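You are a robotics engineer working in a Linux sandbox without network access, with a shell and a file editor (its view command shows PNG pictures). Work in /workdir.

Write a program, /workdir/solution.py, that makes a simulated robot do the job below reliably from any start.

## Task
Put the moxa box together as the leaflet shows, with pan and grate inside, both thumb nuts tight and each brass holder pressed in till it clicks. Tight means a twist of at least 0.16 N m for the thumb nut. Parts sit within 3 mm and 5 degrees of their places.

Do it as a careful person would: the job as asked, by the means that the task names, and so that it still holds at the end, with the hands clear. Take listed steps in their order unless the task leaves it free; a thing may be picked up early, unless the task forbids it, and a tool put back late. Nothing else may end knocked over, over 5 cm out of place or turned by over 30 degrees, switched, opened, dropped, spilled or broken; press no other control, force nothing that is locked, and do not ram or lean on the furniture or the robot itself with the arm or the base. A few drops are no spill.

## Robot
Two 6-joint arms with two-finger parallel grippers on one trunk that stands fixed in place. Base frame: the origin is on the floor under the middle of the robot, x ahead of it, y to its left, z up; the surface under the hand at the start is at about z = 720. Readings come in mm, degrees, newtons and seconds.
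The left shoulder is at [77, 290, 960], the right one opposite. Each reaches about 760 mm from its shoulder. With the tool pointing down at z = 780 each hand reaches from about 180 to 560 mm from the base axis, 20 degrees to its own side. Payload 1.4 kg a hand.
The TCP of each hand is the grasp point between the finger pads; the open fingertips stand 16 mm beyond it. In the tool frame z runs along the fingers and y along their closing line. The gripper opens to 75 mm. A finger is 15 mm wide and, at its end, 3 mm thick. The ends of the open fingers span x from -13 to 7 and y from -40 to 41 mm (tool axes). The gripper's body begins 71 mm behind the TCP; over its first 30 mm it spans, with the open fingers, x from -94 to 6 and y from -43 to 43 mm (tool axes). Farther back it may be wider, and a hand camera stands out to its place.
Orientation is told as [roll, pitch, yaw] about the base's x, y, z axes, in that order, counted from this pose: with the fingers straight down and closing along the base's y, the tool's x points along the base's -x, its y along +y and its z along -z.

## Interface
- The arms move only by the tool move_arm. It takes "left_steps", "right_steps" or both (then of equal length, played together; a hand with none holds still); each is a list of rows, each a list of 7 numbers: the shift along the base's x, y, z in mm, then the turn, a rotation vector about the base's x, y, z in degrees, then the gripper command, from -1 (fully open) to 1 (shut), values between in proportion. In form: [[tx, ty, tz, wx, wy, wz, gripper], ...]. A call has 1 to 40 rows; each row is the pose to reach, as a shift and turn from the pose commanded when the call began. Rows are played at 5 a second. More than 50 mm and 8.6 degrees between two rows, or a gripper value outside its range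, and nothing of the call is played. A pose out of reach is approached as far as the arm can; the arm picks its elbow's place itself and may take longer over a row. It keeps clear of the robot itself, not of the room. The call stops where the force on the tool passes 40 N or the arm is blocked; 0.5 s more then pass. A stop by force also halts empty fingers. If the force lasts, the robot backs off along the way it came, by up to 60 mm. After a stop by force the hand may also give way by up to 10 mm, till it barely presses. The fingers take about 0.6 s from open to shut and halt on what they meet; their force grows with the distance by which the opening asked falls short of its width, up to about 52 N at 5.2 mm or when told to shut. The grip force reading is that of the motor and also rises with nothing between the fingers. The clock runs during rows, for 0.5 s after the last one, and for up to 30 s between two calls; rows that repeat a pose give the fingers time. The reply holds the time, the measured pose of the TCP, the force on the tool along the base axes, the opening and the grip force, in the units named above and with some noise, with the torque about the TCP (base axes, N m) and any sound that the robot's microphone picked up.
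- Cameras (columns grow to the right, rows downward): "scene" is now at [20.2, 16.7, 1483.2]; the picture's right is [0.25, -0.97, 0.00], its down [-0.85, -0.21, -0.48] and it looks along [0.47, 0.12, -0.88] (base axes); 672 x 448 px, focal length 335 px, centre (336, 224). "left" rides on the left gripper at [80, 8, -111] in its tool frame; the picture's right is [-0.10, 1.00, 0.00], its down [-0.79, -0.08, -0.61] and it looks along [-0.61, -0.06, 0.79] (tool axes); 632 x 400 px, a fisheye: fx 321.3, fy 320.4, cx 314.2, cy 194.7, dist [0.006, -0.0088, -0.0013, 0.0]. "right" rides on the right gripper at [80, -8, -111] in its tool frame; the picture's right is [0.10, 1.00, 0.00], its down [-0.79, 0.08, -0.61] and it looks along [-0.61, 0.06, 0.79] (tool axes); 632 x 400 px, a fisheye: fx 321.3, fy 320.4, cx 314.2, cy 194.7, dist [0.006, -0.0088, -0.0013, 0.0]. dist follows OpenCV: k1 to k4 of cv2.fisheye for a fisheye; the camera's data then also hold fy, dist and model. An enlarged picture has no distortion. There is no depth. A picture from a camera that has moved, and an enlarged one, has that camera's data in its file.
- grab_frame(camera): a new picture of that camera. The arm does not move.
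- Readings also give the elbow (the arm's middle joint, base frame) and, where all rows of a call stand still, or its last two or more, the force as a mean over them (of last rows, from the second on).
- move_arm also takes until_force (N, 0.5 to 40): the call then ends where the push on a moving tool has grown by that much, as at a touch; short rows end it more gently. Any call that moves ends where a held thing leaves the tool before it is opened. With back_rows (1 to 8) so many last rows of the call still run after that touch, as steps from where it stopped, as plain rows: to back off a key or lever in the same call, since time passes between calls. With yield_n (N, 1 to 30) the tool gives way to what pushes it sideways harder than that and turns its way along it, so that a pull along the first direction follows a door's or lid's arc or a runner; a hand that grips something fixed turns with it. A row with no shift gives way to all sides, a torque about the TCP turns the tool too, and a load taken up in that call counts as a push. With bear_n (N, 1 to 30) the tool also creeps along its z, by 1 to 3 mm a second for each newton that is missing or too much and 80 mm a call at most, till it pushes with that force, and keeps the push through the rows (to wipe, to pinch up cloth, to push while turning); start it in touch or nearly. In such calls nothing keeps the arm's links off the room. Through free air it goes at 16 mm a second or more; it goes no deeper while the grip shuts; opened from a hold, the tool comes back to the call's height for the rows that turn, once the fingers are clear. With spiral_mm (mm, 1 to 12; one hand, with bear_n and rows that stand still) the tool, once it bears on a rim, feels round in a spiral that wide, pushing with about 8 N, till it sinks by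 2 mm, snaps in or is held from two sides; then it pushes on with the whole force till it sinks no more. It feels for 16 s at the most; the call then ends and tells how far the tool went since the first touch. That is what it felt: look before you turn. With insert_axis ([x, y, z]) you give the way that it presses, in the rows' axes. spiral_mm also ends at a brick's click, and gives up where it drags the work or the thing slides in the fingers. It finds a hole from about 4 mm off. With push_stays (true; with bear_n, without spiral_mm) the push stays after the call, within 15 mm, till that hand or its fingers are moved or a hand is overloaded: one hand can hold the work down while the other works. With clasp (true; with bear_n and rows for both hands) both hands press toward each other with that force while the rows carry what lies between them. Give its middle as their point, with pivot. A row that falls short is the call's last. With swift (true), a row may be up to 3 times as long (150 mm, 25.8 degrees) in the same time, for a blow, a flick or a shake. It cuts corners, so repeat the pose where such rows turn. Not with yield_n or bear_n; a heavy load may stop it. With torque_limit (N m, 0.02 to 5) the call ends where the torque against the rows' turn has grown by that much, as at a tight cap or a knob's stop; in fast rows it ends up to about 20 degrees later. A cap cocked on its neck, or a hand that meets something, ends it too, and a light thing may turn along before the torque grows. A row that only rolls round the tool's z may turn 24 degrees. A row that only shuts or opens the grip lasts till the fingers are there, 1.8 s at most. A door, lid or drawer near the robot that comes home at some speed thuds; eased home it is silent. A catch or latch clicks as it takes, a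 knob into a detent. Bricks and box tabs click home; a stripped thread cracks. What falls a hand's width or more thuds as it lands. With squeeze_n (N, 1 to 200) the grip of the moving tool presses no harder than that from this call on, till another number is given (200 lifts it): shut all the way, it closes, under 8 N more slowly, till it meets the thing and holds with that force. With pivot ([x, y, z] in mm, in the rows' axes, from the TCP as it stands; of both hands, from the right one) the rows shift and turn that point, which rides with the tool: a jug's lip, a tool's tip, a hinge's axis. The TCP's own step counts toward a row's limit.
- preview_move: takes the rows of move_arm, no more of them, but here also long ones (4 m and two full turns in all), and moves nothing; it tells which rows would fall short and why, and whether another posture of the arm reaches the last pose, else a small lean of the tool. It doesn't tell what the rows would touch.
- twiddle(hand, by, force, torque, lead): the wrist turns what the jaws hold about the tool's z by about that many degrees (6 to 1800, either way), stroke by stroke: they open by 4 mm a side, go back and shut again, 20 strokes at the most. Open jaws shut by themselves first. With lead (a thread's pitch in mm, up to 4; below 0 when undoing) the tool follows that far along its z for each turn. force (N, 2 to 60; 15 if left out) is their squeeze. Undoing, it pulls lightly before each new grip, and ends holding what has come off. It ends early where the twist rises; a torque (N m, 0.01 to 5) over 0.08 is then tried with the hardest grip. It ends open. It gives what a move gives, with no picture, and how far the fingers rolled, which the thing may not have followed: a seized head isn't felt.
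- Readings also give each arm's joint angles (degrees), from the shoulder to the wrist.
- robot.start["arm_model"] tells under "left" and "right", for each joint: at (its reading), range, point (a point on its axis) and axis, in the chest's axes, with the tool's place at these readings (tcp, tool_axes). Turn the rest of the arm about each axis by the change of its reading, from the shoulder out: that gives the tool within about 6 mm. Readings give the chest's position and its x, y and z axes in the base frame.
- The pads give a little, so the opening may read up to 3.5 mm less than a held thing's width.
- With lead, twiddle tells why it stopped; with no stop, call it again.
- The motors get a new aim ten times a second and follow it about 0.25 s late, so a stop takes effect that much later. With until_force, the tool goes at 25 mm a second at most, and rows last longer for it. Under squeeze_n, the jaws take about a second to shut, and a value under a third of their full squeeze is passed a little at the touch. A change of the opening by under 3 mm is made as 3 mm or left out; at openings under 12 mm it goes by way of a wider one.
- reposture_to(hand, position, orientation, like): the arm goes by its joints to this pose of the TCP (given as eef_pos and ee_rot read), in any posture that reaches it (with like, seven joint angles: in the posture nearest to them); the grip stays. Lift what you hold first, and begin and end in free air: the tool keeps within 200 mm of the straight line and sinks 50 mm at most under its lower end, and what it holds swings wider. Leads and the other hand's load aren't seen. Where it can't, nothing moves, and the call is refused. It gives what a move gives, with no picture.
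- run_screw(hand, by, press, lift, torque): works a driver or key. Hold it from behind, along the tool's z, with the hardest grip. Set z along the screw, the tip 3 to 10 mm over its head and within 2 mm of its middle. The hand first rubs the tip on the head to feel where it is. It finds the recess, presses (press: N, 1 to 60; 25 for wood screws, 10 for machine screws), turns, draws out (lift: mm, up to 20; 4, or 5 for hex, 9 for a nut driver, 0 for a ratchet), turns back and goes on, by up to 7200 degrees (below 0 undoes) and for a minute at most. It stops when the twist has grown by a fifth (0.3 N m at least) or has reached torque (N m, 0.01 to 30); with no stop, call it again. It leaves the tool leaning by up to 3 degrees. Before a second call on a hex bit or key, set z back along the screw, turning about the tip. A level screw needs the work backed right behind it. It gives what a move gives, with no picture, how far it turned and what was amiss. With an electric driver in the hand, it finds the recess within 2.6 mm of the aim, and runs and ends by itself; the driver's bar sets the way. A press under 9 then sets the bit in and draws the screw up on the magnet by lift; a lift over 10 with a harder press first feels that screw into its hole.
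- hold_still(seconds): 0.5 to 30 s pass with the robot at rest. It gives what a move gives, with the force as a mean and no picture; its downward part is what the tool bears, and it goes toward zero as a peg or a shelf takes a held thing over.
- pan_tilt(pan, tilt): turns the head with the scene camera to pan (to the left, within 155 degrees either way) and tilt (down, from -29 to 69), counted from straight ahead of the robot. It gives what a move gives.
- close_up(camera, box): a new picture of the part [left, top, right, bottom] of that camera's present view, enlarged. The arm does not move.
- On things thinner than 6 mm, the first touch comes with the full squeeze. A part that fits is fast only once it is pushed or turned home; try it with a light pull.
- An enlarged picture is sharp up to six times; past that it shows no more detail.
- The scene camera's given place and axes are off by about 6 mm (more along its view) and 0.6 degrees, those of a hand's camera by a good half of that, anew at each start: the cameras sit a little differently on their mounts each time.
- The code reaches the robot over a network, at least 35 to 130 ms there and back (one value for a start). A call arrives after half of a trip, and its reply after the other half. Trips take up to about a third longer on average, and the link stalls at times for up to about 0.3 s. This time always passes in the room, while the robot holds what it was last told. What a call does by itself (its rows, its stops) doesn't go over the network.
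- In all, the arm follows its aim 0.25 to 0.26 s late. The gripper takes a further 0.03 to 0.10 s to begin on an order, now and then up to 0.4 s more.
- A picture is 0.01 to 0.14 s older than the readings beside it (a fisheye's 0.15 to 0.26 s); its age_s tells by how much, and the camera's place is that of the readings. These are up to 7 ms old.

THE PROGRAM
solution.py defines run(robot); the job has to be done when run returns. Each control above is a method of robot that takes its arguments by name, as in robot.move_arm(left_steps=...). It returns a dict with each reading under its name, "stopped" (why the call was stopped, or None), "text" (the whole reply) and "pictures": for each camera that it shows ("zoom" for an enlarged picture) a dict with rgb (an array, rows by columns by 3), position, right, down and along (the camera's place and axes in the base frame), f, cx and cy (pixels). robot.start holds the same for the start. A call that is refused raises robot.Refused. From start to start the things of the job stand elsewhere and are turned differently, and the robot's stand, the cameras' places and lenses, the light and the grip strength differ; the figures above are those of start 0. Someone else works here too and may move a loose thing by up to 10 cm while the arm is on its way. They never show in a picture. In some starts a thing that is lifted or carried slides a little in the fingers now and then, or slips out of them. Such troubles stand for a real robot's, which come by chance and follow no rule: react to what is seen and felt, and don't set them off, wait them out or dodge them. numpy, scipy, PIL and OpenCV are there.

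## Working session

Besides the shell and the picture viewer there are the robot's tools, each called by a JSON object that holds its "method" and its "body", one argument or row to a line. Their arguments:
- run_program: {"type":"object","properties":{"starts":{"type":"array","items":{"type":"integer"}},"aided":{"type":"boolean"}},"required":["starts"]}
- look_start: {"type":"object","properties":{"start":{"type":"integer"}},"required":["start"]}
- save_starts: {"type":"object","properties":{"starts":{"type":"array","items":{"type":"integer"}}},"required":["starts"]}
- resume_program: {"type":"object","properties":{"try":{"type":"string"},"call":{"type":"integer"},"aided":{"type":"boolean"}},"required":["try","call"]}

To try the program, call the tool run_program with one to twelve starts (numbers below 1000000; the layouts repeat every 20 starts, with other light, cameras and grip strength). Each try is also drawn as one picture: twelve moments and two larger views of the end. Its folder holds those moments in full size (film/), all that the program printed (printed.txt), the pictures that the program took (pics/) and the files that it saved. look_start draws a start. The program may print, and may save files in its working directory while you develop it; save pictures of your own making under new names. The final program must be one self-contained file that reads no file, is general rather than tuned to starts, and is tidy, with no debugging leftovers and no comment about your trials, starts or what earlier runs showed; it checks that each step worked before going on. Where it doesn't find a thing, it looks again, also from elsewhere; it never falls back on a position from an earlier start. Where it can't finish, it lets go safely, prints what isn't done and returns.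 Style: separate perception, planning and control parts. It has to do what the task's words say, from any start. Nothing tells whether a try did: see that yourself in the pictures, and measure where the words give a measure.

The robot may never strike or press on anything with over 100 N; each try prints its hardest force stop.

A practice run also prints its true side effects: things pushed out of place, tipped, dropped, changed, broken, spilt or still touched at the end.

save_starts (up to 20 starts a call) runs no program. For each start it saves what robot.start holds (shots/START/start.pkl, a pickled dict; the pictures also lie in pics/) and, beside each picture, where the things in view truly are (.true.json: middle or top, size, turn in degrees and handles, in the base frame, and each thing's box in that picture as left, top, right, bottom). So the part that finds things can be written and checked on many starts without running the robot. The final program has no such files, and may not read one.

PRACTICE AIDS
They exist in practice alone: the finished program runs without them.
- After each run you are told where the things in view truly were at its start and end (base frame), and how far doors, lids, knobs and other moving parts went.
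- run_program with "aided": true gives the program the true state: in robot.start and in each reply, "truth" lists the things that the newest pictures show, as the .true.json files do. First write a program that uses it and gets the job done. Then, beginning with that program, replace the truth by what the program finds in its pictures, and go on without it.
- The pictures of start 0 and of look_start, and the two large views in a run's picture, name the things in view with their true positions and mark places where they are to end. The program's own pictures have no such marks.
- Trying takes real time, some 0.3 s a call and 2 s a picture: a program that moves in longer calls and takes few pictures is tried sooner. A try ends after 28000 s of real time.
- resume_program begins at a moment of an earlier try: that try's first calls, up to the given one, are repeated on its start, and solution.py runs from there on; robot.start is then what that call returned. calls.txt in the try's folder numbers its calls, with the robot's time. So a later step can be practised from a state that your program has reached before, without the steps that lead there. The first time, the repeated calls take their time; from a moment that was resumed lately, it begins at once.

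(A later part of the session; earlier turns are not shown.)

```bash
cd /workdir; ls; ls src dev tools runs; wc -l src/*
```

```text
dev
pics
runs
shots
solution.py
src
start0
tools
v
dev:
__pycache__
base.py
dims.pkl
fake.py
kin0.py
lib.py
man.py
obs.pkl
poses5.pkl
t1.py
t2.py
t3.py
t4.py
t5.py
t6.py
t7.py
t8.py
t9.py
tri.py
u1.py
u10.py
u2.py
u3.py
u4.py
u5.py
u6.py
u7.py
u8.py
u9.py
util.py
views6.pkl

runs:
002_start1
003_start0
004_start0
005_start0
006_start0
007_start1
007_start26
007_start5
008_start5
008_start7
009_start0
009_start1
009_start11
009_start12
009_start13
009_start14
009_start17
009_start18
009_start2
009_start3
009_start4
009_start6

src:
00_head.py
10_geometry.py
20_kit.py
25_robot.py
30_fit.py
35_calibration.py
40_survey.py

tools:
build.py
ed.py
mont.py
   14 src/00_head.py
  340 src/10_geometry.py
   98 src/20_kit.py
  105 src/25_robot.py
  222 src/30_fit.py
  169 src/35_calibration.py
  215 src/40_survey.py
 1163 total
```

```bash
cd /workdir; cat src/00_head.py src/10_geometry.py src/20_kit.py
```

```text
"""Puts the moxa box together: pan, grate, lid, two thumb nuts, four brass holders, four sticks.

Lengths are in mm, forces in N and angles in radians, unless a name or comment says degrees.
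The parts of this file, in order: geometry, the kit, perception, planning, control, the job.
"""
import functools
import itertools
from dataclasses import dataclass

import cv2
import numpy as np
from scipy.optimize import linprog
from scipy.spatial.transform import Rotation


# ======================================================================================
# Geometry
# ======================================================================================

rad, deg, norm, inv = np.radians, np.degrees, np.linalg.norm, np.linalg.inv
UP = np.array([0.0, 0.0, 1.0])


def unit(v):
    return v / np.maximum(norm(v, axis=-1, keepdims=True), 1e-9)


def rot_x(a):
    c, s = np.cos(a), np.sin(a)
    return np.array([[1, 0, 0], [0, c, -s], [0, s, c]])


def rot_y(a):
    c, s = np.cos(a), np.sin(a)
    return np.array([[c, 0, s], [0, 1, 0], [-s, 0, c]])


def rot_z(a):
    c, s = np.cos(a), np.sin(a)
    return np.array([[c, -s, 0], [s, c, 0], [0, 0, 1]])


def rot_of(vector):
    return cv2.Rodrigues(np.asarray(vector, float))[0]


def rot_vector(R):
    return Rotation.from_matrix(R).as_rotvec()


def rot_between(a, b):
    """The smallest rotation that takes the direction a to the direction b."""
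    axis = np.cross(a, b)
    return rot_of(unit(axis) * np.arctan2(norm(axis), a @ b))


def angle_between(a, b):
    return np.arctan2(norm(np.cross(a, b)), a @ b)


def wrap(angle, period=2 * np.pi):
    return (angle + period / 2) % period - period / 2


def pose(R=None, at=(0, 0, 0)):
    T = np.eye(4)
    if R is not None:
        T[:3, :3] = R
    T[:3, 3] = at
    return T


def apply(T, points):
    return np.asarray(points, float) @ T[:3, :3].T + T[:3, 3]


def shifted(T, by):
    return pose(T[:3, :3], T[:3, 3] + by)


def turned(T, R, about):
    """The pose T turned by R about a point."""
    return pose(R @ T[:3, :3], about + R @ (T[:3, 3] - about))


def moved(T, step, about):
    """The pose T after a step: a shift, and a rotation vector about a point."""
    return shifted(turned(T, rot_of(step[3:]), about), step[:3])


def step_between(A, B, about):
    """The step about a point that takes the pose A to the pose B."""
    D = B @ inv(A)
    return np.r_[apply(D, about) - about, rot_vector(D[:3, :3])]


def between(A, B, t):
    return moved(A, t * step_between(A, B, A[:3, 3]), A[:3, 3])


def heading(v):
    return np.arctan2(v[1], v[0])


def spread(length, spacing, least=1):
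    """Fractions that lie evenly along a length."""
    n = max(least, int(length / spacing))
    return (np.arange(n) + 0.5) / n


def line(a, b, spacing):
    """Points along a straight edge, and its direction at each."""
    t = spread(norm(b - a), spacing)[:, None]
    return a + t * (b - a), np.tile(unit(b - a), (len(t), 1))


def stacked(groups):
    """Joins tuples of arrays, column by column."""
    return [np.concatenate(column) for column in zip(*groups)]


class Rect:
    """A rectangular outline in a plane."""

    def __init__(self, size_x, size_y, x=0.0, y=0.0):
        self.half = np.array([size_x, size_y]) / 2
        self.centre = np.array([x, y], float)
        self.reach = norm(self.half)

    def distance(self, xy):
        d = np.abs(xy - self.centre) - self.half
        return norm(np.maximum(d, 0), axis=-1) + np.minimum(d.max(-1), 0)

    def normal(self, xy):
        p = xy - self.centre
        return np.sign(p) * np.eye(2)[(np.abs(p) - self.half).argmax(-1)]

    def span(self, origin, rays):
        """Where rays enter and leave the outline."""
        a = (self.centre - self.half - origin) / rays
        b = (self.centre + self.half - origin) / rays
        return np.minimum(a, b).max(-1), np.maximum(a, b).min(-1)

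    def uprights(self, eye):
        """Where a solid with this outline shows upright edges."""
        return self.centre + self.half * np.array([[1, 1], [-1, 1], [-1, -1], [1, -1]])

    def rim(self, spacing):
        """Points along the outline, and its direction at each."""
        corners = self.uprights(None)
        return stacked(line(a, b, spacing) for a, b in zip(corners, np.roll(corners, -1, 0)))


class Disc:
    """A round outline in a plane."""

    def __init__(self, diameter, x=0.0, y=0.0):
        self.reach = diameter / 2
        self.centre = np.array([x, y], float)

    def distance(self, xy):
        return norm(xy - self.centre, axis=-1) - self.reach

    def normal(self, xy):
        return unit(xy - self.centre)

    def span(self, origin, rays):
        p = origin - self.centre
        a, b = (rays * rays).sum(-1), rays @ p
        square = b * b - a * (p @ p - self.reach ** 2)
        root = np.sqrt(np.maximum(square, 0))
        return np.where(square > 0, (-b - root) / a, np.inf), np.where(square > 0, (-b + root) / a, -np.inf)

    def uprights(self, eye):
        to_eye = eye - self.centre
        if norm(to_eye) <= self.reach:
            return np.zeros((0, 2))
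        a = heading(to_eye) + np.array([-1, 1]) * np.arccos(self.reach / norm(to_eye))
        return self.centre + self.reach * np.c_[np.cos(a), np.sin(a)]

    def rim(self, spacing):
        a = 2 * np.pi * spread(2 * np.pi * self.reach, spacing, least=10)
        return self.centre + self.reach * np.c_[np.cos(a), np.sin(a)], np.c_[-np.sin(a), np.cos(a)]


def raised(xy, z):
    return np.c_[xy, np.broadcast_to(z, len(xy))]


def slab_distance(side, z, low, high):
    """The distance from an upright solid, given the distance from its outline."""
    end = np.maximum(low - z, z - high)
    return np.hypot(np.maximum(side, 0), np.maximum(end, 0)) + np.minimum(np.maximum(side, end), 0)


@dataclass(eq=False)
class Prism:
    """An outline drawn up from low to high, with holes right through it."""
    outline: object
    low: float
    high: float
    finish: tuple
    holes: tuple = ()
    sharp: bool = True          # whether its edges are exact enough to measure by

    def distance(self, points):
        side = self.outline.distance(points[..., :2])
        for hole in self.holes:
            side = np.maximum(side, -hole.distance(points[..., :2]))
        return slab_distance(side, points[..., 2], self.low, self.high)

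    def hit(self, origin, rays):
        """How far each ray goes till it meets the solid, and the normal and finish there."""
        a, b = (self.low - origin[2]) / rays[:, 2], (self.high - origin[2]) / rays[:, 2]
        enter, leave = self.outline.span(origin[:2], rays[:, :2])
        near, far = np.maximum(np.minimum(a, b), enter), np.minimum(np.maximum(a, b), leave)
        met = np.flatnonzero((near < far) & (near > 0))
        depth, normals = np.full(len(rays), np.inf), np.zeros((len(rays), 3))
        if len(met):
            rays, near, far, side = rays[met], near[met], far[met], near[met] == enter[met]
            facing = np.outer(-np.sign(rays[:, 2]) * ~side, UP)
            facing[side, :2] = self.outline.normal(origin[:2] + near[side, None] * rays[side, :2])
            for hole in self.holes:
                enter, leave = hole.span(origin[:2], rays[:, :2])
                inside = (enter <= near) & (near <= leave)
                near = np.where(inside, leave, near)
                facing[inside] = raised(-hole.normal(origin[:2] + near[inside, None] * rays[inside, :2]), 0)
            depth[met], normals[met] = np.where(near < far, near, np.inf), facing
        return depth, normals, np.broadcast_to(self.finish, (len(depth), 4))

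    def edges(self, eye, spacing):
        """Points on all edges that may show from the eye, and the edge's direction at each."""
        for outline in (self.outline, *self.holes):
            xy, direction = outline.rim(spacing)
            yield raised(xy, self.low), raised(direction, 0)
            yield raised(xy, self.high), raised(direction, 0)
            for corner in outline.uprights(eye[:2]):
                yield line(np.r_[corner, self.low], np.r_[corner, self.high], spacing)

    def skin(self, spacing):
        xy = self.outline.rim(spacing)[0]
        return np.vstack([raised(xy, self.low), raised(xy, self.high)])


class Lathe:
    """A turned solid. Its profile lists (radius, z, finish up to the next point): out, up and back in."""
    sharp = True

    def __init__(self, profile, x=0.0, y=0.0):
        self.corners = np.array([p[:2] for p in profile], float)
        self.finishes = np.array([p[2] for p in profile[:-1]], float)
        self.starts, self.runs = self.corners[:-1], np.diff(self.corners, axis=0)
        self.normals = unit(self.runs[:, ::-1] * [1, -1])
        self.levels = (self.normals * self.starts).sum(1)
        self.low, self.high = self.corners[:, 1].min(), self.corners[:, 1].max()
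        self.outline = Disc(2 * self.corners[:, 0].max(), x, y)
        self.origin = np.array([x, y, 0.0])
        self.drums = [(max(a[0], b[0]), a[1], b[1]) for a, b in zip(self.corners, self.corners[1:]) if b[1] > a[1]]

    def distance(self, points):
        """The distance from the solid with its bore filled."""
        r = norm(points[..., :2] - self.origin[:2], axis=-1)
        return np.min([slab_distance(r - radius, points[..., 2], *ends) for radius, *ends in self.drums], axis=0)

    def hit(self, origin, rays):
        o, (nr, nz) = origin - self.origin, self.normals.T
        rest, climb = self.levels - nz * o[2], nz * rays[:, 2:]
        a = nr ** 2 * (rays[:, :2] ** 2).sum(1, keepdims=True) - climb ** 2
        b = nr ** 2 * (rays[:, :2] @ o[:2])[:, None] + climb * rest
        root = np.sqrt(np.maximum(b * b - a * (nr ** 2 * (o[:2] @ o[:2]) - rest ** 2), 0))
        t = np.stack([-b - root, -b + root], 1) / a[:, None]
        x, y, z = (o[k] + t * rays[:, k, None, None] for k in range(3))
        dr, dz = np.hypot(x, y) - self.starts[:, 0], z - self.starts[:, 1]
        share = (dr * self.runs[:, 0] + dz * self.runs[:, 1]) / (self.runs ** 2).sum(1)
        t = np.where((np.abs(dr * nr + dz * nz) < 1e-3) & (np.abs(share - 0.5) <= 0.5) & (t > 0), t, np.inf).min(1)
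        depth, face = t.min(1), t.argmin(1)
        outward = unit(o[:2] + np.minimum(depth, 1e4)[:, None] * rays[:, :2])
        return depth, np.c_[outward * nr[face, None], nz[face]], self.finishes[face]

    def edges(self, eye, spacing):
        for r, z in self.corners[self.corners[:, 0] > 0]:
            xy, direction = Disc(2 * r).rim(spacing)
            yield self.origin + raised(xy, z), raised(direction, 0)
        eye = eye - self.origin
        for start, run, (nr, nz), level in zip(self.starts, self.runs, self.normals, self.levels):
            if abs(level - nz * eye[2]) < nr * norm(eye[:2]):
                for a in heading(eye) + np.array([-1, 1]) * np.arccos((level - nz * eye[2]) / nr / norm(eye[:2])):
                    yield line(*(self.origin + rot_z(a) @ [r, 0, z] for r, z in (start, start + run)), spacing)

    def skin(self, spacing):
        return self.origin + np.vstack([raised(Disc(2 * r).rim(spacing)[0], z) for r, low, high in self.drums
                                        for z in np.linspace(low, high, 2 + int((high - low) / spacing))])


class Shape:
    """A rigid thing made of solids; its z is up and its origin under its middle."""

    def __init__(self, name, *solids):
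        self.name, self.solids = name, solids
        low, self.height = min(s.low for s in solids), max(s.high for s in solids)
        self.middle = UP * (low + self.height) / 2
        self.radius = max(norm(s.outline.centre) + s.outline.reach for s in solids)
        self.reach = np.hypot(self.radius, (self.height - low) / 2)
        self.round = all(isinstance(s, Lathe) for s in solids)
        self.skin = np.vstack([s.skin(max(6.0, self.radius / 12)) for s in solids])


@dataclass(eq=False)
class Body:
    """A shape at a pose."""
    shape: Shape
    pose: np.ndarray

    @property
    def middle(self):
        return apply(self.pose, self.shape.middle)

    @property
    def axis(self):
        return self.pose[:3, 2]

    @property
    def tilt(self):
        return angle_between(self.axis, UP)

    @property
    def skin(self):
        return apply(self.pose, self.shape.skin)

    def at(self, T):
        return Body(self.shape, T)

    def distance(self, points):
        local = (points - self.pose[:3, 3]) @ self.pose[:3, :3]
        return np.min([s.distance(local) for s in self.shape.solids], axis=0)


def cast(bodies, eye, rays):
    """What unit rays from the eye meet: depth, shaded finish and the body's index (-1: nothing)."""
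    depth, look, index = np.full(len(rays), np.inf), np.zeros((len(rays), 4)), np.full(len(rays), -1)
    for i, body in enumerate(bodies):
        to_middle = body.middle - eye
        near = np.flatnonzero(to_middle @ to_middle - (rays @ to_middle) ** 2 < body.shape.reach ** 2)
        if not len(near):
            continue
        R = body.pose[:3, :3]
        origin, local = (eye - body.pose[:3, 3]) @ R, rays[near] @ R + 1e-12
        for solid in body.shape.solids:
            t, normals, finishes = solid.hit(origin, local)
            first = t < depth[near]
            k = near[first]
            depth[k], index[k], look[k] = t[first], i, finishes[first]
            look[k, :3] *= 0.62 + 0.38 * np.maximum(normals[first] @ R[2], -0.5)[:, None]
    return depth, look, index


# ======================================================================================
# The kit: what each thing looks like, and where it belongs
# ======================================================================================

# A finish is red, green, blue and gloss; a glossy face may look brighter or darker than its colour.
WOOD, BEECH, WALNUT = (240, 190, 108, 0), (232, 186, 132, 0), (115, 68, 48, 0)
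GREEN, WHITE, BLACK, FLUTED = (148, 163, 135, 0), (232, 227, 216, 0), (60, 57, 57, 0), (34, 33, 33, 0)
PAPER, BAND, HERB = (255, 250, 228, 0), (50, 115, 70, 0), (160, 148, 95, 0)
STEEL, BRASS = (205, 201, 192, 0.7), (200, 146, 30, 0.45)

HOLES = [(x, y) for x in (33, -33) for y in (-40, 40)]      # for the holders, from the box's middle
STUDS = [(0, -79), (0, 79)]


def peg(diameter, low, high, finish, x=0.0, y=0.0):
    return Lathe([(diameter / 2, low, finish), (diameter / 2, high, finish), (0, high, None)], x, y)


def plain(finish, *profile):
    return Lathe([(r, z, finish) for r, z in profile])


BOOTH = Shape("booth", Prism(Rect(820, 1290, 118), -30, 0, WHITE, sharp=False),
              *[Prism(Rect(1400, 20, 0, y), -30, 900, WHITE, sharp=False) for y in (-650, 650)])
BOARD = Shape("board", Prism(Rect(320, 860), 0, 14, GREEN))
CLEATS = Shape("cleats", *[Prism(Rect(10, 144, x, 0), 0, 8, BEECH) for x in (-69.5, 69.5)],
               *[Prism(Rect(92, 10, 0, y), 0, 8, BEECH) for y in (-95.5, 95.5)])
STAND = Shape("stand", Prism(Disc(37), 0, 18, BEECH, (Disc(21),)))
BOX = Shape("box", Prism(Rect(128, 180), 0, 8, WOOD, (Rect(76, 104),)),
            Prism(Rect(128, 180), 8, 28, WOOD, (Rect(92, 120),)),
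            Prism(Rect(128, 180), 28, 60, WOOD, (Rect(108, 136),)),
            *[peg(6, 60, 82, STEEL, *xy) for xy in STUDS])
PAN = Shape("pan", Prism(Rect(90, 118), 0, 4, STEEL, (Rect(80, 108),)), Prism(Rect(80, 108), 0, 2, STEEL),
            peg(16, 2, 18, STEEL))
GRATE = Shape("grate", Prism(Rect(106, 134), 0, 4, BLACK), peg(16, 4, 18, BLACK))
LID = Shape("lid", Prism(Rect(128, 180), 0, 10, WOOD, (*[Disc(25.5, *xy) for xy in HOLES],
                                                       *[Disc(8, *xy) for xy in STUDS])), peg(22, 10, 36, WALNUT))
NUT = Shape("thumb nut", Lathe([(0, 0, BLACK), (12.2, 0, FLUTED), (12.4, 15.7, FLUTED), (10.5, 18, BLACK),
                                (0, 18, None)]))
HOLDER = Shape("brass holder", plain(BRASS, (9.5, 0), (10.5, 0), (12, 2), (12, 18), (15.5, 18), (15.5, 31),
                                     (14.5, 32), (11.5, 32), (9.5, 27), (9.5, 0)))
STICK = Shape("moxa stick", Lathe([(0, 0, HERB), (9, 0, PAPER), (9, 17, BAND), (9, 22, PAPER), (9, 68, BAND),
                                   (9, 73, PAPER), (9, 90, HERB), (0, 90, None)]))

PLATES = (PAN, GRATE, LID)
COUNTS = {PAN: 1, GRATE: 1, LID: 1, NUT: 2, HOLDER: 4, STICK: 4}


@dataclass(eq=False)
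class Seat:
    """The place of one part: on the box, or on the part that fills another seat."""
    shape: Shape
    place: tuple
    depth: float                # how far the part goes in after it first meets the seat
    host: "Seat" = None
    part: Body = None
    done: bool = False


class Scene:
    """The work board with what is fixed to it, the parts that are seated, and those that lie about."""

    def __init__(self, board_pose):
        self.pose = board_pose
        self.booth = Body(BOOTH, board_pose)
        self.box = Body(BOX, board_pose @ pose(at=(80, 0, 14)))
        self.stands = [Body(STAND, board_pose @ pose(at=(-10, -205 - 63 * i, 14))) for i in range(4)]
        self.fixtures = [Body(BOARD, board_pose), Body(CLEATS, self.box.pose), self.box, *self.stands]
        self.loose = []
        lid = Seat(LID, (0, 0, 60), 22)
        holders = [Seat(HOLDER, (*xy, -8), 18, lid) for xy in HOLES]
        self.seats = [Seat(PAN, (0, 0, 8), 20), Seat(GRATE, (0, 0, 28), 32), lid,
                      *[Seat(NUT, (*xy, 70), 12) for xy in STUDS], *holders,
                      *[Seat(STICK, (0, 0, 2), 30, holder) for holder in holders]]

    @property
    def seated(self):
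        return [seat.part for seat in self.seats if seat.part]

    def bodies(self, *but):
        return [b for b in (self.booth, *self.fixtures, *self.seated, *self.loose) if b not in but]

    def host(self, seat):
        return seat.host.part if seat.host else self.box

    def goal(self, seat):
        return Body(seat.shape, self.host(seat).pose @ pose(at=seat.place))

    def missing(self, shape):
        return COUNTS[shape] - sum(body.shape is shape for body in self.bodies())

    def heights(self, points, *but):
        """The height of the topmost surface under or over each point."""
        eye = points.mean(0) + 1e5 * UP
        rays = unit(points - eye)
        return np.maximum(eye[2] + cast(self.bodies(*but), eye, rays)[0] * rays[:, 2], self.pose[2, 3])
```

```bash
cd /workdir; cat src/25_robot.py src/30_fit.py
```

```text
# ======================================================================================
# The robot's own shape
# ======================================================================================

DOWN = np.diag([-1.0, 1.0, -1.0])       # the tool's axes when it points straight down
OPEN = 75.0

# A finger's outline as its camera sees it: x, distance from the pad, z (tool axes).
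FINGER_OUTLINE = np.array([(7, 20, -43), (7, 7.8, -14), (7, 3, 13), (6.2, 2.4, 16), (5.2, 0.3, 16), (-4.4, 0, 14),
                           (-10.4, 0, 8), (-16.6, 0, 1), (-24.6, 0.5, -8), (-40.7, 1.6, -26)])
# A finger's sections: z, the x of its back, its thickness.
FINGER_SECTIONS = [(16, -4, 3), (12, -7, 3.5), (8, -11, 4), (3, -15, 5), (-3, -20, 6), (-10, -27, 7), (-18, -34, 10),
                   (-27, -43, 14), (-37, -58, 18), (-48, -88, 23), (-60, -88, 24), (-71, -88, 24)]


def aimed(azimuth, lean):
    """The tool's axes when it leans from straight down toward an azimuth, with its camera trailing."""
    return rot_z(azimuth) @ rot_y(-lean) @ DOWN


def finger(points, width, side):
    return (np.asarray(points, float) + [0, width / 2, 0]) * [1, side, 1]


@functools.cache
def hand_balls(width):
    """Balls that cover the hand, with a margin that grows toward the wrist: centres (tool axes) and radii."""
    rings = []
    for z, back, thickness in FINGER_SECTIONS:
        xy = Rect(7 - back, thickness, (7 + back) / 2, thickness / 2).rim(3.0 + 0.15 * (16 - z))[0]
        xy = np.vstack([xy, [(x, y) for x in (7, back) for y in (0, thickness)]])
        rings += [(finger(raised(xy, z), width, side), np.full(len(xy), 0.06 * (16 - z))) for side in (-1, 1)]
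    body = [(x, y, -86, 19) for x in range(-80, -7, 18) for y in (-32, -11, 11, 32)]
    camera = [(80, 0, -111, 20), *[(x, 0, -111, 9) for x in range(10, 70, 10)]]
    wrist = [(-44, 0, z, 46) for z in (-120, -145, -170)]
    rest = np.array(body + camera + wrist, float)
    return stacked([*rings, (rest[:, :3], rest[:, 3])])


class Linkage:
    """An arm as it is drawn. Its joints: swing, shoulder, elbow, wrist pitch, wrist yaw, roll."""
    LOW, HIGH = rad([[-148, -88, 2, -88, -88, -118], [148, 118, 175, 88, 88, 118]])
    STIFFNESS = np.array([80, 80, 80, 10, 10, 10]) * 1e3        # N mm to the radian
    OFFSET, UPPER, FORE, WRIST, HAND = 20.0, 264.0, np.array([245.0, 0, 60]), 74.0, np.array([44, 0, 166.3])
    LOWER, KINK = norm(FORE), np.arctan2(FORE[2], FORE[0])
    FLANGE = rot_y(np.pi / 2)

    def __init__(self, side):
        self.outward = 1 if side == "left" else -1
        self.base = np.array([60.0, 300 * self.outward, 960])

    def frames(self, q):
        """A point on each joint's axis, the axes, and the tool's pose."""
        swing = rot_z(q[0])
        shoulder = self.base + swing[:, 0] * self.OFFSET
        elbow = shoulder + swing @ rot_y(q[1])[:, 2] * self.UPPER
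        wrist = elbow + swing @ rot_y(q[1] + q[2] - np.pi / 2) @ self.FORE
        pitch = swing @ rot_y(q[1] + q[2] + q[3] - np.pi / 2)
        knuckle = wrist + pitch[:, 0] * self.WRIST
        R = pitch @ rot_z(q[4]) @ rot_x(q[5]) @ self.FLANGE
        return (np.array([self.base, shoulder, elbow, wrist, knuckle, knuckle]),
                np.array([UP, swing[:, 1], swing[:, 1], swing[:, 1], pitch[:, 2], R[:, 2]]),
                pose(R, knuckle + R @ self.HAND))

    def tool(self, q):
        return self.frames(q)[2]

    def jacobian(self, q, point):
        """The step about a point on the tool that each joint makes."""
        points, axes, _ = self.frames(q)
        return np.r_[np.cross(axes, point - points).T, axes.T]

    def loads(self, q):
        """Roughly, the torque of the arm's own weight on the shoulder, elbow and wrist joints, in N m."""
        points, axes, T = self.frames(q)
        ends = np.vstack([points[1:], T[:3, 3]])
        middles, weights = (ends[1:] + ends[:-1]) / 2, np.array([13, 10, 4, 4, 8]) * 1e-3
        moments = np.array([weights[j:] @ (middles[j:] - points[j + 1]) for j in range(4)])
        return moments[:, 0] * axes[1:5, 1] - moments[:, 1] * axes[1:5, 0]

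    def solve(self, T):
        """The joints for a tool pose, or None where it is out of reach."""
        R = T[:3, :3]
        p = T[:3, 3] - R @ self.HAND - self.base
        swing = heading(p)
        z = R[:, 2] @ rot_z(swing)
        pitch, yaw = np.arctan2(-z[2], z[0]), np.arcsin(np.clip(z[1], -1, 1))
        rolled = (rot_z(swing) @ rot_y(pitch) @ rot_z(yaw)).T @ R @ self.FLANGE.T
        out, up = np.hypot(p[0], p[1]) - self.OFFSET - self.WRIST * np.cos(pitch), p[2] + self.WRIST * np.sin(pitch)
        cosine = (out ** 2 + up ** 2 - self.UPPER ** 2 - self.LOWER ** 2) / (2 * self.UPPER * self.LOWER)
        if abs(cosine) > 1:
            return None
        bend = np.arccos(cosine)
        shoulder = np.arctan2(out, up) - np.arctan2(self.LOWER * np.sin(bend), self.UPPER + self.LOWER * cosine)
        elbow = bend + self.KINK
        return np.array([swing, shoulder, elbow, wrap(pitch - shoulder - elbow + np.pi / 2), yaw,
                         np.arctan2(rolled[2, 1], rolled[1, 1])])

    def slack(self, q):
        """How far the joints are from the nearest stop, or the elbow from being nearly straight."""
        if q is None:
            return -np.pi
        return min((q - self.LOW).min(), (self.HIGH - q).min(), q[2] - self.KINK - rad(14))

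# ======================================================================================
# Perception: pictures, and fitting solids to their edges
# ======================================================================================

TONES = np.array([[0.2, 1.2, 0.0], [0.2, -1.2, 0.8], [0.2, 0.0, -0.8]], np.float32)   # brightness, two hues


class View:
    """A picture with its lens, and the pose (right, down, along) that its camera is taken to have."""

    def __init__(self, picture):
        self.rgb = np.asarray(picture["rgb"], np.float32)
        self.size = np.array(self.rgb.shape[1::-1])
        self.focal = np.array([picture["f"], picture.get("fy", picture["f"])], float)
        self.centre = np.array([picture["cx"], picture["cy"]]) - 0.5
        self.fisheye = picture.get("model") == "fisheye"
        self.bend = np.r_[1.0, picture["dist"]][::-1] if self.fisheye else None
        axes = np.c_[picture["right"], picture["down"], picture["along"]]
        self.given = pose(Rotation.from_matrix(axes).as_matrix(), picture["position"])
        self.pose = self.given
        self.hidden = np.zeros(self.rgb.shape[:2], np.uint8)
        self.tones = cv2.GaussianBlur(self.rgb @ TONES, (0, 0), 0.7)

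    @property
    def eye(self):
        return self.pose[:3, 3]

    def project(self, points):
        p = (np.asarray(points, float) - self.eye) @ self.pose[:3, :3]
        if not self.fisheye:
            return self.centre + self.focal * p[..., :2] / np.maximum(p[..., 2:], 1.0)
        off_axis = np.arctan2(norm(p[..., :2], axis=-1, keepdims=True), p[..., 2:]).clip(0, 1.5)
        return self.centre + self.focal * unit(p[..., :2]) * off_axis * np.polyval(self.bend, off_axis ** 2)

    def across(self, points, along):
        """The direction in the picture that is square to each edge."""
        return unit(self.project(points + 0.1 * along) - self.project(points))[:, ::-1] * [1, -1]

    def rays(self, pixels):
        p = (np.asarray(pixels, float) - self.centre) / self.focal
        if not self.fisheye:
            return unit(np.concatenate([p, np.ones_like(p[..., :1])], -1)) @ self.pose[:3, :3].T
        bent = off_axis = norm(p, axis=-1, keepdims=True)
        for _ in range(3):
            off_axis = bent / np.polyval(self.bend, off_axis ** 2)
        return np.concatenate([unit(p) * np.sin(off_axis), np.cos(off_axis)], -1) @ self.pose[:3, :3].T

    def on_level(self, pixels, z):
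        """Where the rays of these pixels meet a level plane."""
        rays = self.rays(pixels)
        return self.eye + rays * (z - self.eye[2]) / np.minimum(rays[..., 2:], -1e-3)

    def scale(self, point):
        """Pixels to a millimetre at a point."""
        return self.focal[0] / norm(point - self.eye)

    def shows(self, pixels, border=3):
        inside = np.all((pixels >= border) & (pixels < self.size - 1 - border), axis=-1)
        column, row = np.moveaxis(np.clip(np.rint(pixels), 0, self.size - 1).astype(int), -1, 0)
        return inside & (self.hidden[row, column] == 0)

    def hide(self, points):
        """Marks the outline round these points as covered by the robot."""
        pixels = self.project(points).clip(-5000, 5000).astype(np.int32)
        cv2.fillConvexPoly(self.hidden, cv2.convexHull(pixels), 1)

    def sample(self, image, pixels):
        flat = pixels.astype(np.float32).reshape(len(pixels), -1, 2)
        values = cv2.remap(image, flat, None, cv2.INTER_LINEAR, borderMode=cv2.BORDER_REPLICATE)
        return values.reshape(*pixels.shape[:-1], *image.shape[2:])


def expected_edges(view, bodies, others, spacing=7.0):
    """The edges that some bodies should show in a view: points, directions, steps in tone, gloss, trust."""
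    found = [(np.zeros((0, 3)), np.zeros((0, 3)))]
    for body in bodies:
        eye = apply(inv(body.pose), view.eye)
        step = min(spacing / view.scale(body.middle), body.shape.reach / 6)
        found += [(apply(body.pose, points), along @ body.pose[:3, :3].T) for solid in body.shape.solids
                  if solid.sharp for points, along in solid.edges(eye, step)]
    points, along = stacked(found)
    pixels, across = view.project(points), view.across(points, along)
    keep = np.flatnonzero(view.shows(pixels + 2 * across) & view.shows(pixels - 2 * across))
    if not len(keep):
        return points[keep], along[keep], np.zeros((0, 3)), np.zeros(0), np.zeros(0)
    everything = [*bodies, *others]
    depth = cast(everything, view.eye, unit(points[keep] - view.eye))[0]
    keep = keep[depth > norm(points[keep] - view.eye, axis=1) - 0.7]
    _, looks, index = cast(everything, view.eye, view.rays(np.vstack([pixels[keep] + s * across[keep]
                                                                      for s in (-1.3, 1.3)])))
    looks, index = looks.reshape(2, -1, 4), index.reshape(2, -1)
    contrast, gloss = (looks[1] - looks[0])[:, :3] @ TONES, looks[..., 3].max(0)
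    clear = (norm(contrast, axis=1) > 9) | ((gloss > 0) & (index[0] != index[1]))
    clear &= index.min(0) >= 0
    trust = np.where((looks[..., 3].min(0) > 0) & (index[0] == index[1]), 0.2, 1.0)
    return points[keep[clear]], along[keep[clear]], contrast[clear], gloss[clear], trust[clear]


class Edges:
    """Expected edges, and the steps in a picture that lie within some pixels of each."""

    def __init__(self, view, search, points, along, contrast, gloss=0.0, trust=1.0):
        self.view, self.points, self.trust = view, points, trust * np.ones(len(points))
        self.pixels, self.across = view.project(points), view.across(points, along)
        self.offsets = self.strengths = np.zeros((0, 1))
        if len(points):
            self.find(contrast, gloss, search)

    def __len__(self):
        return len(self.points)

    def find(self, contrast, gloss, search):
        """Notes, across each edge, the few steps in the picture that are most like the one expected."""
        s = np.arange(-search - 1.5, search + 1.6, 0.5)
        path = self.pixels[:, None] + s[:, None] * self.across[:, None]
        along = self.across[:, None, ::-1] * [-1, 1]
        tones = sum(self.view.sample(self.view.tones, path + t * along) for t in (-1.2, 0, 1.2)) / 3
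        steps, s = tones[:, 4:] - tones[:, :-4], s[2:-2]
        size = norm(steps, axis=2)
        likeness = np.einsum("nsk,nk->ns", steps, unit(contrast)) / np.maximum(size, 1e-6)
        likeness = np.maximum(likeness, np.reshape(gloss, (-1, 1)))
        before, here, after = size[:, :-2], size[:, 1:-1], size[:, 2:]
        peak = (here >= before) & (here > after) & self.view.shows(path[:, 3:-3], 2)
        wanted = np.clip(0.3 * norm(contrast, axis=1, keepdims=True), 7, 20)
        strength = peak * np.clip((here - 2) / wanted, 0, 1) ** 2 * np.clip((likeness[:, 1:-1] - 0.2) / 0.5, 0, 1)
        place = s[1:-1] + 0.25 * (after - before) / np.maximum(2 * here - before - after, 1e-6)
        best = np.argsort(-strength * (1 + here / 100), axis=1)[:, :5]
        self.offsets = np.take_along_axis(place, best, 1).clip(-999, 999)
        self.strengths = np.take_along_axis(strength, best, 1)

    def slopes(self, about):
        """How each edge moves across itself, in pixels, with a step of its body about a point."""
        by_shift = np.stack([((self.view.project(self.points + 0.1 * e) - self.pixels) * self.across).sum(1) * 10
                             for e in np.eye(3)], 1)
        return np.c_[by_shift, np.cross(self.points - about, by_shift)]

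    def pull(self, moves, blur):
        """For edges moved by so much: how far off the picture's steps lie, and how much each counts."""
        gaps = self.offsets - moves[:, None]
        weights = self.strengths * np.exp(-0.5 * (gaps / blur) ** 2)
        total = weights.sum(1)
        return (weights * gaps).sum(1) / np.maximum(total, 1e-9), self.trust * total / (total + 0.15)

    def match(self, moves, blur):
        """For edges moved by so much: how well the picture bears each out, from 0 to 1."""
        gaps = (self.offsets.T.astype(np.float32) - moves.T[..., None, :].astype(np.float32)) / blur
        return (self.strengths.T * np.exp(-0.5 * gaps ** 2)).max(-2).T


def spreads(shift, turn):
    """The covariance of a step with these spreads, in mm and degrees, along the base's axes."""
    return np.diag(np.r_[np.ones(3) * shift, np.ones(3) * rad(turn)] ** 2)


def first_step(edge_sets, slopes, doubt, so_far, reach):
    """The best of a grid of steps along the two directions in which doubt moves the edges most."""
    root = np.linalg.cholesky(doubt)
    _, sizes, ways = np.linalg.svd(np.vstack(slopes) @ root, full_matrices=False)
    ways = (root @ ways[:2].T) / sizes[:2] * np.sqrt(sum(map(len, slopes)) / 2)
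    ticks = np.linspace(-reach, reach, 2 * min(int(reach / 1.5), 10) + 1)
    steps = ways @ np.reshape(np.meshgrid(ticks, ticks), (2, -1))
    blur = max(1.3, reach / 10)
    score = sum(e.trust @ e.match(J @ steps, blur) for e, J in zip(edge_sets, slopes))
    whole = steps + so_far[:, None]
    score = score / sum(e.trust.sum() for e in edge_sets) - 0.008 * (whole * np.linalg.solve(doubt, whole)).sum(0)
    return steps[:, score.argmax()]


def solve_step(edge_sets, about, doubt, so_far, reach):
    """The step that brings edges onto their pictures, and the information that the pictures hold on it."""
    edge_sets = [e for e in edge_sets if len(e)]
    slopes = [e.slopes(about) for e in edge_sets]
    step, prior = np.zeros(6), inv(doubt)
    if reach > 4 and sum(map(len, slopes)) > 6:
        step = first_step(edge_sets, slopes, doubt, so_far, reach)
    for width in np.geomspace(max(1.5, reach / 4), max(0.9, reach / 12), 10):
        information, gradient = np.zeros((6, 6)), np.zeros(6)
        for edges, J in zip(edge_sets, slopes):
            gaps, weights = edges.pull(J @ step, width)
            weights = weights / (0.35 * width) ** 2 / (1 + weights.sum() / 40)
            information += J.T @ (J * weights[:, None])
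            gradient += J.T @ (weights * gaps)
        step += np.linalg.solve(information + prior, gradient - prior @ (step + so_far))
    return step, information


@dataclass
class Fit:
    pose: np.ndarray
    information: np.ndarray     # on a step about the point that the fit turned round
    match: float                # the share of the expected edges that the pictures show
    count: float


def mean_match(edge_sets, step, about, blur):
    count = sum(e.trust.sum() for e in edge_sets)
    return sum(e.trust @ e.match(e.slopes(about) @ step, blur) for e in edge_sets if len(e)) / max(count, 1), count


def fit_body(views, body, others, doubt, search, rounds=3):
    """Fits a body's pose to views; doubt is the covariance of its pose, search how far to look in mm."""
    T, about = body.pose, body.middle
    scale = max(view.scale(about) for view in views)
    for reach in np.geomspace(max(search * scale, 3.0), 3.0, rounds):
        edge_sets = [Edges(view, reach, *expected_edges(view, [body.at(T)], others)) for view in views]
        step, information = solve_step(edge_sets, about, doubt, step_between(body.pose, T, about), reach)
        T = moved(T, step, about)
    return Fit(T, information, *mean_match(edge_sets, step, about, max(1.0, 0.4 * scale)))


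def fit_camera(views, expected, doubt, about):
    """Fits the common pose of views to the edges that are expected in each; doubt is its covariance."""
    first = views[0].pose
    search = 3 * np.sqrt(np.trace(doubt[3:, 3:]) / 3 + np.trace(doubt[:3, :3]) / 3 / norm(about - first[:3, 3]) ** 2)
    search = min(search, 0.14) * max(view.focal[0] for view in views)
    for reach in np.geomspace(max(search, 4.0), 3.0, 2 + int(search > 8) + int(search > 25)):
        edge_sets = [Edges(view, reach, *expected(view)) for view in views]
        step, information = solve_step(edge_sets, about, doubt, step_between(views[0].pose, first, about), reach)
        for view in views:
            view.pose = inv(moved(np.eye(4), step, about)) @ view.pose
    return Fit(views[0].pose, information, *mean_match(edge_sets, step, about, 1.0))
```

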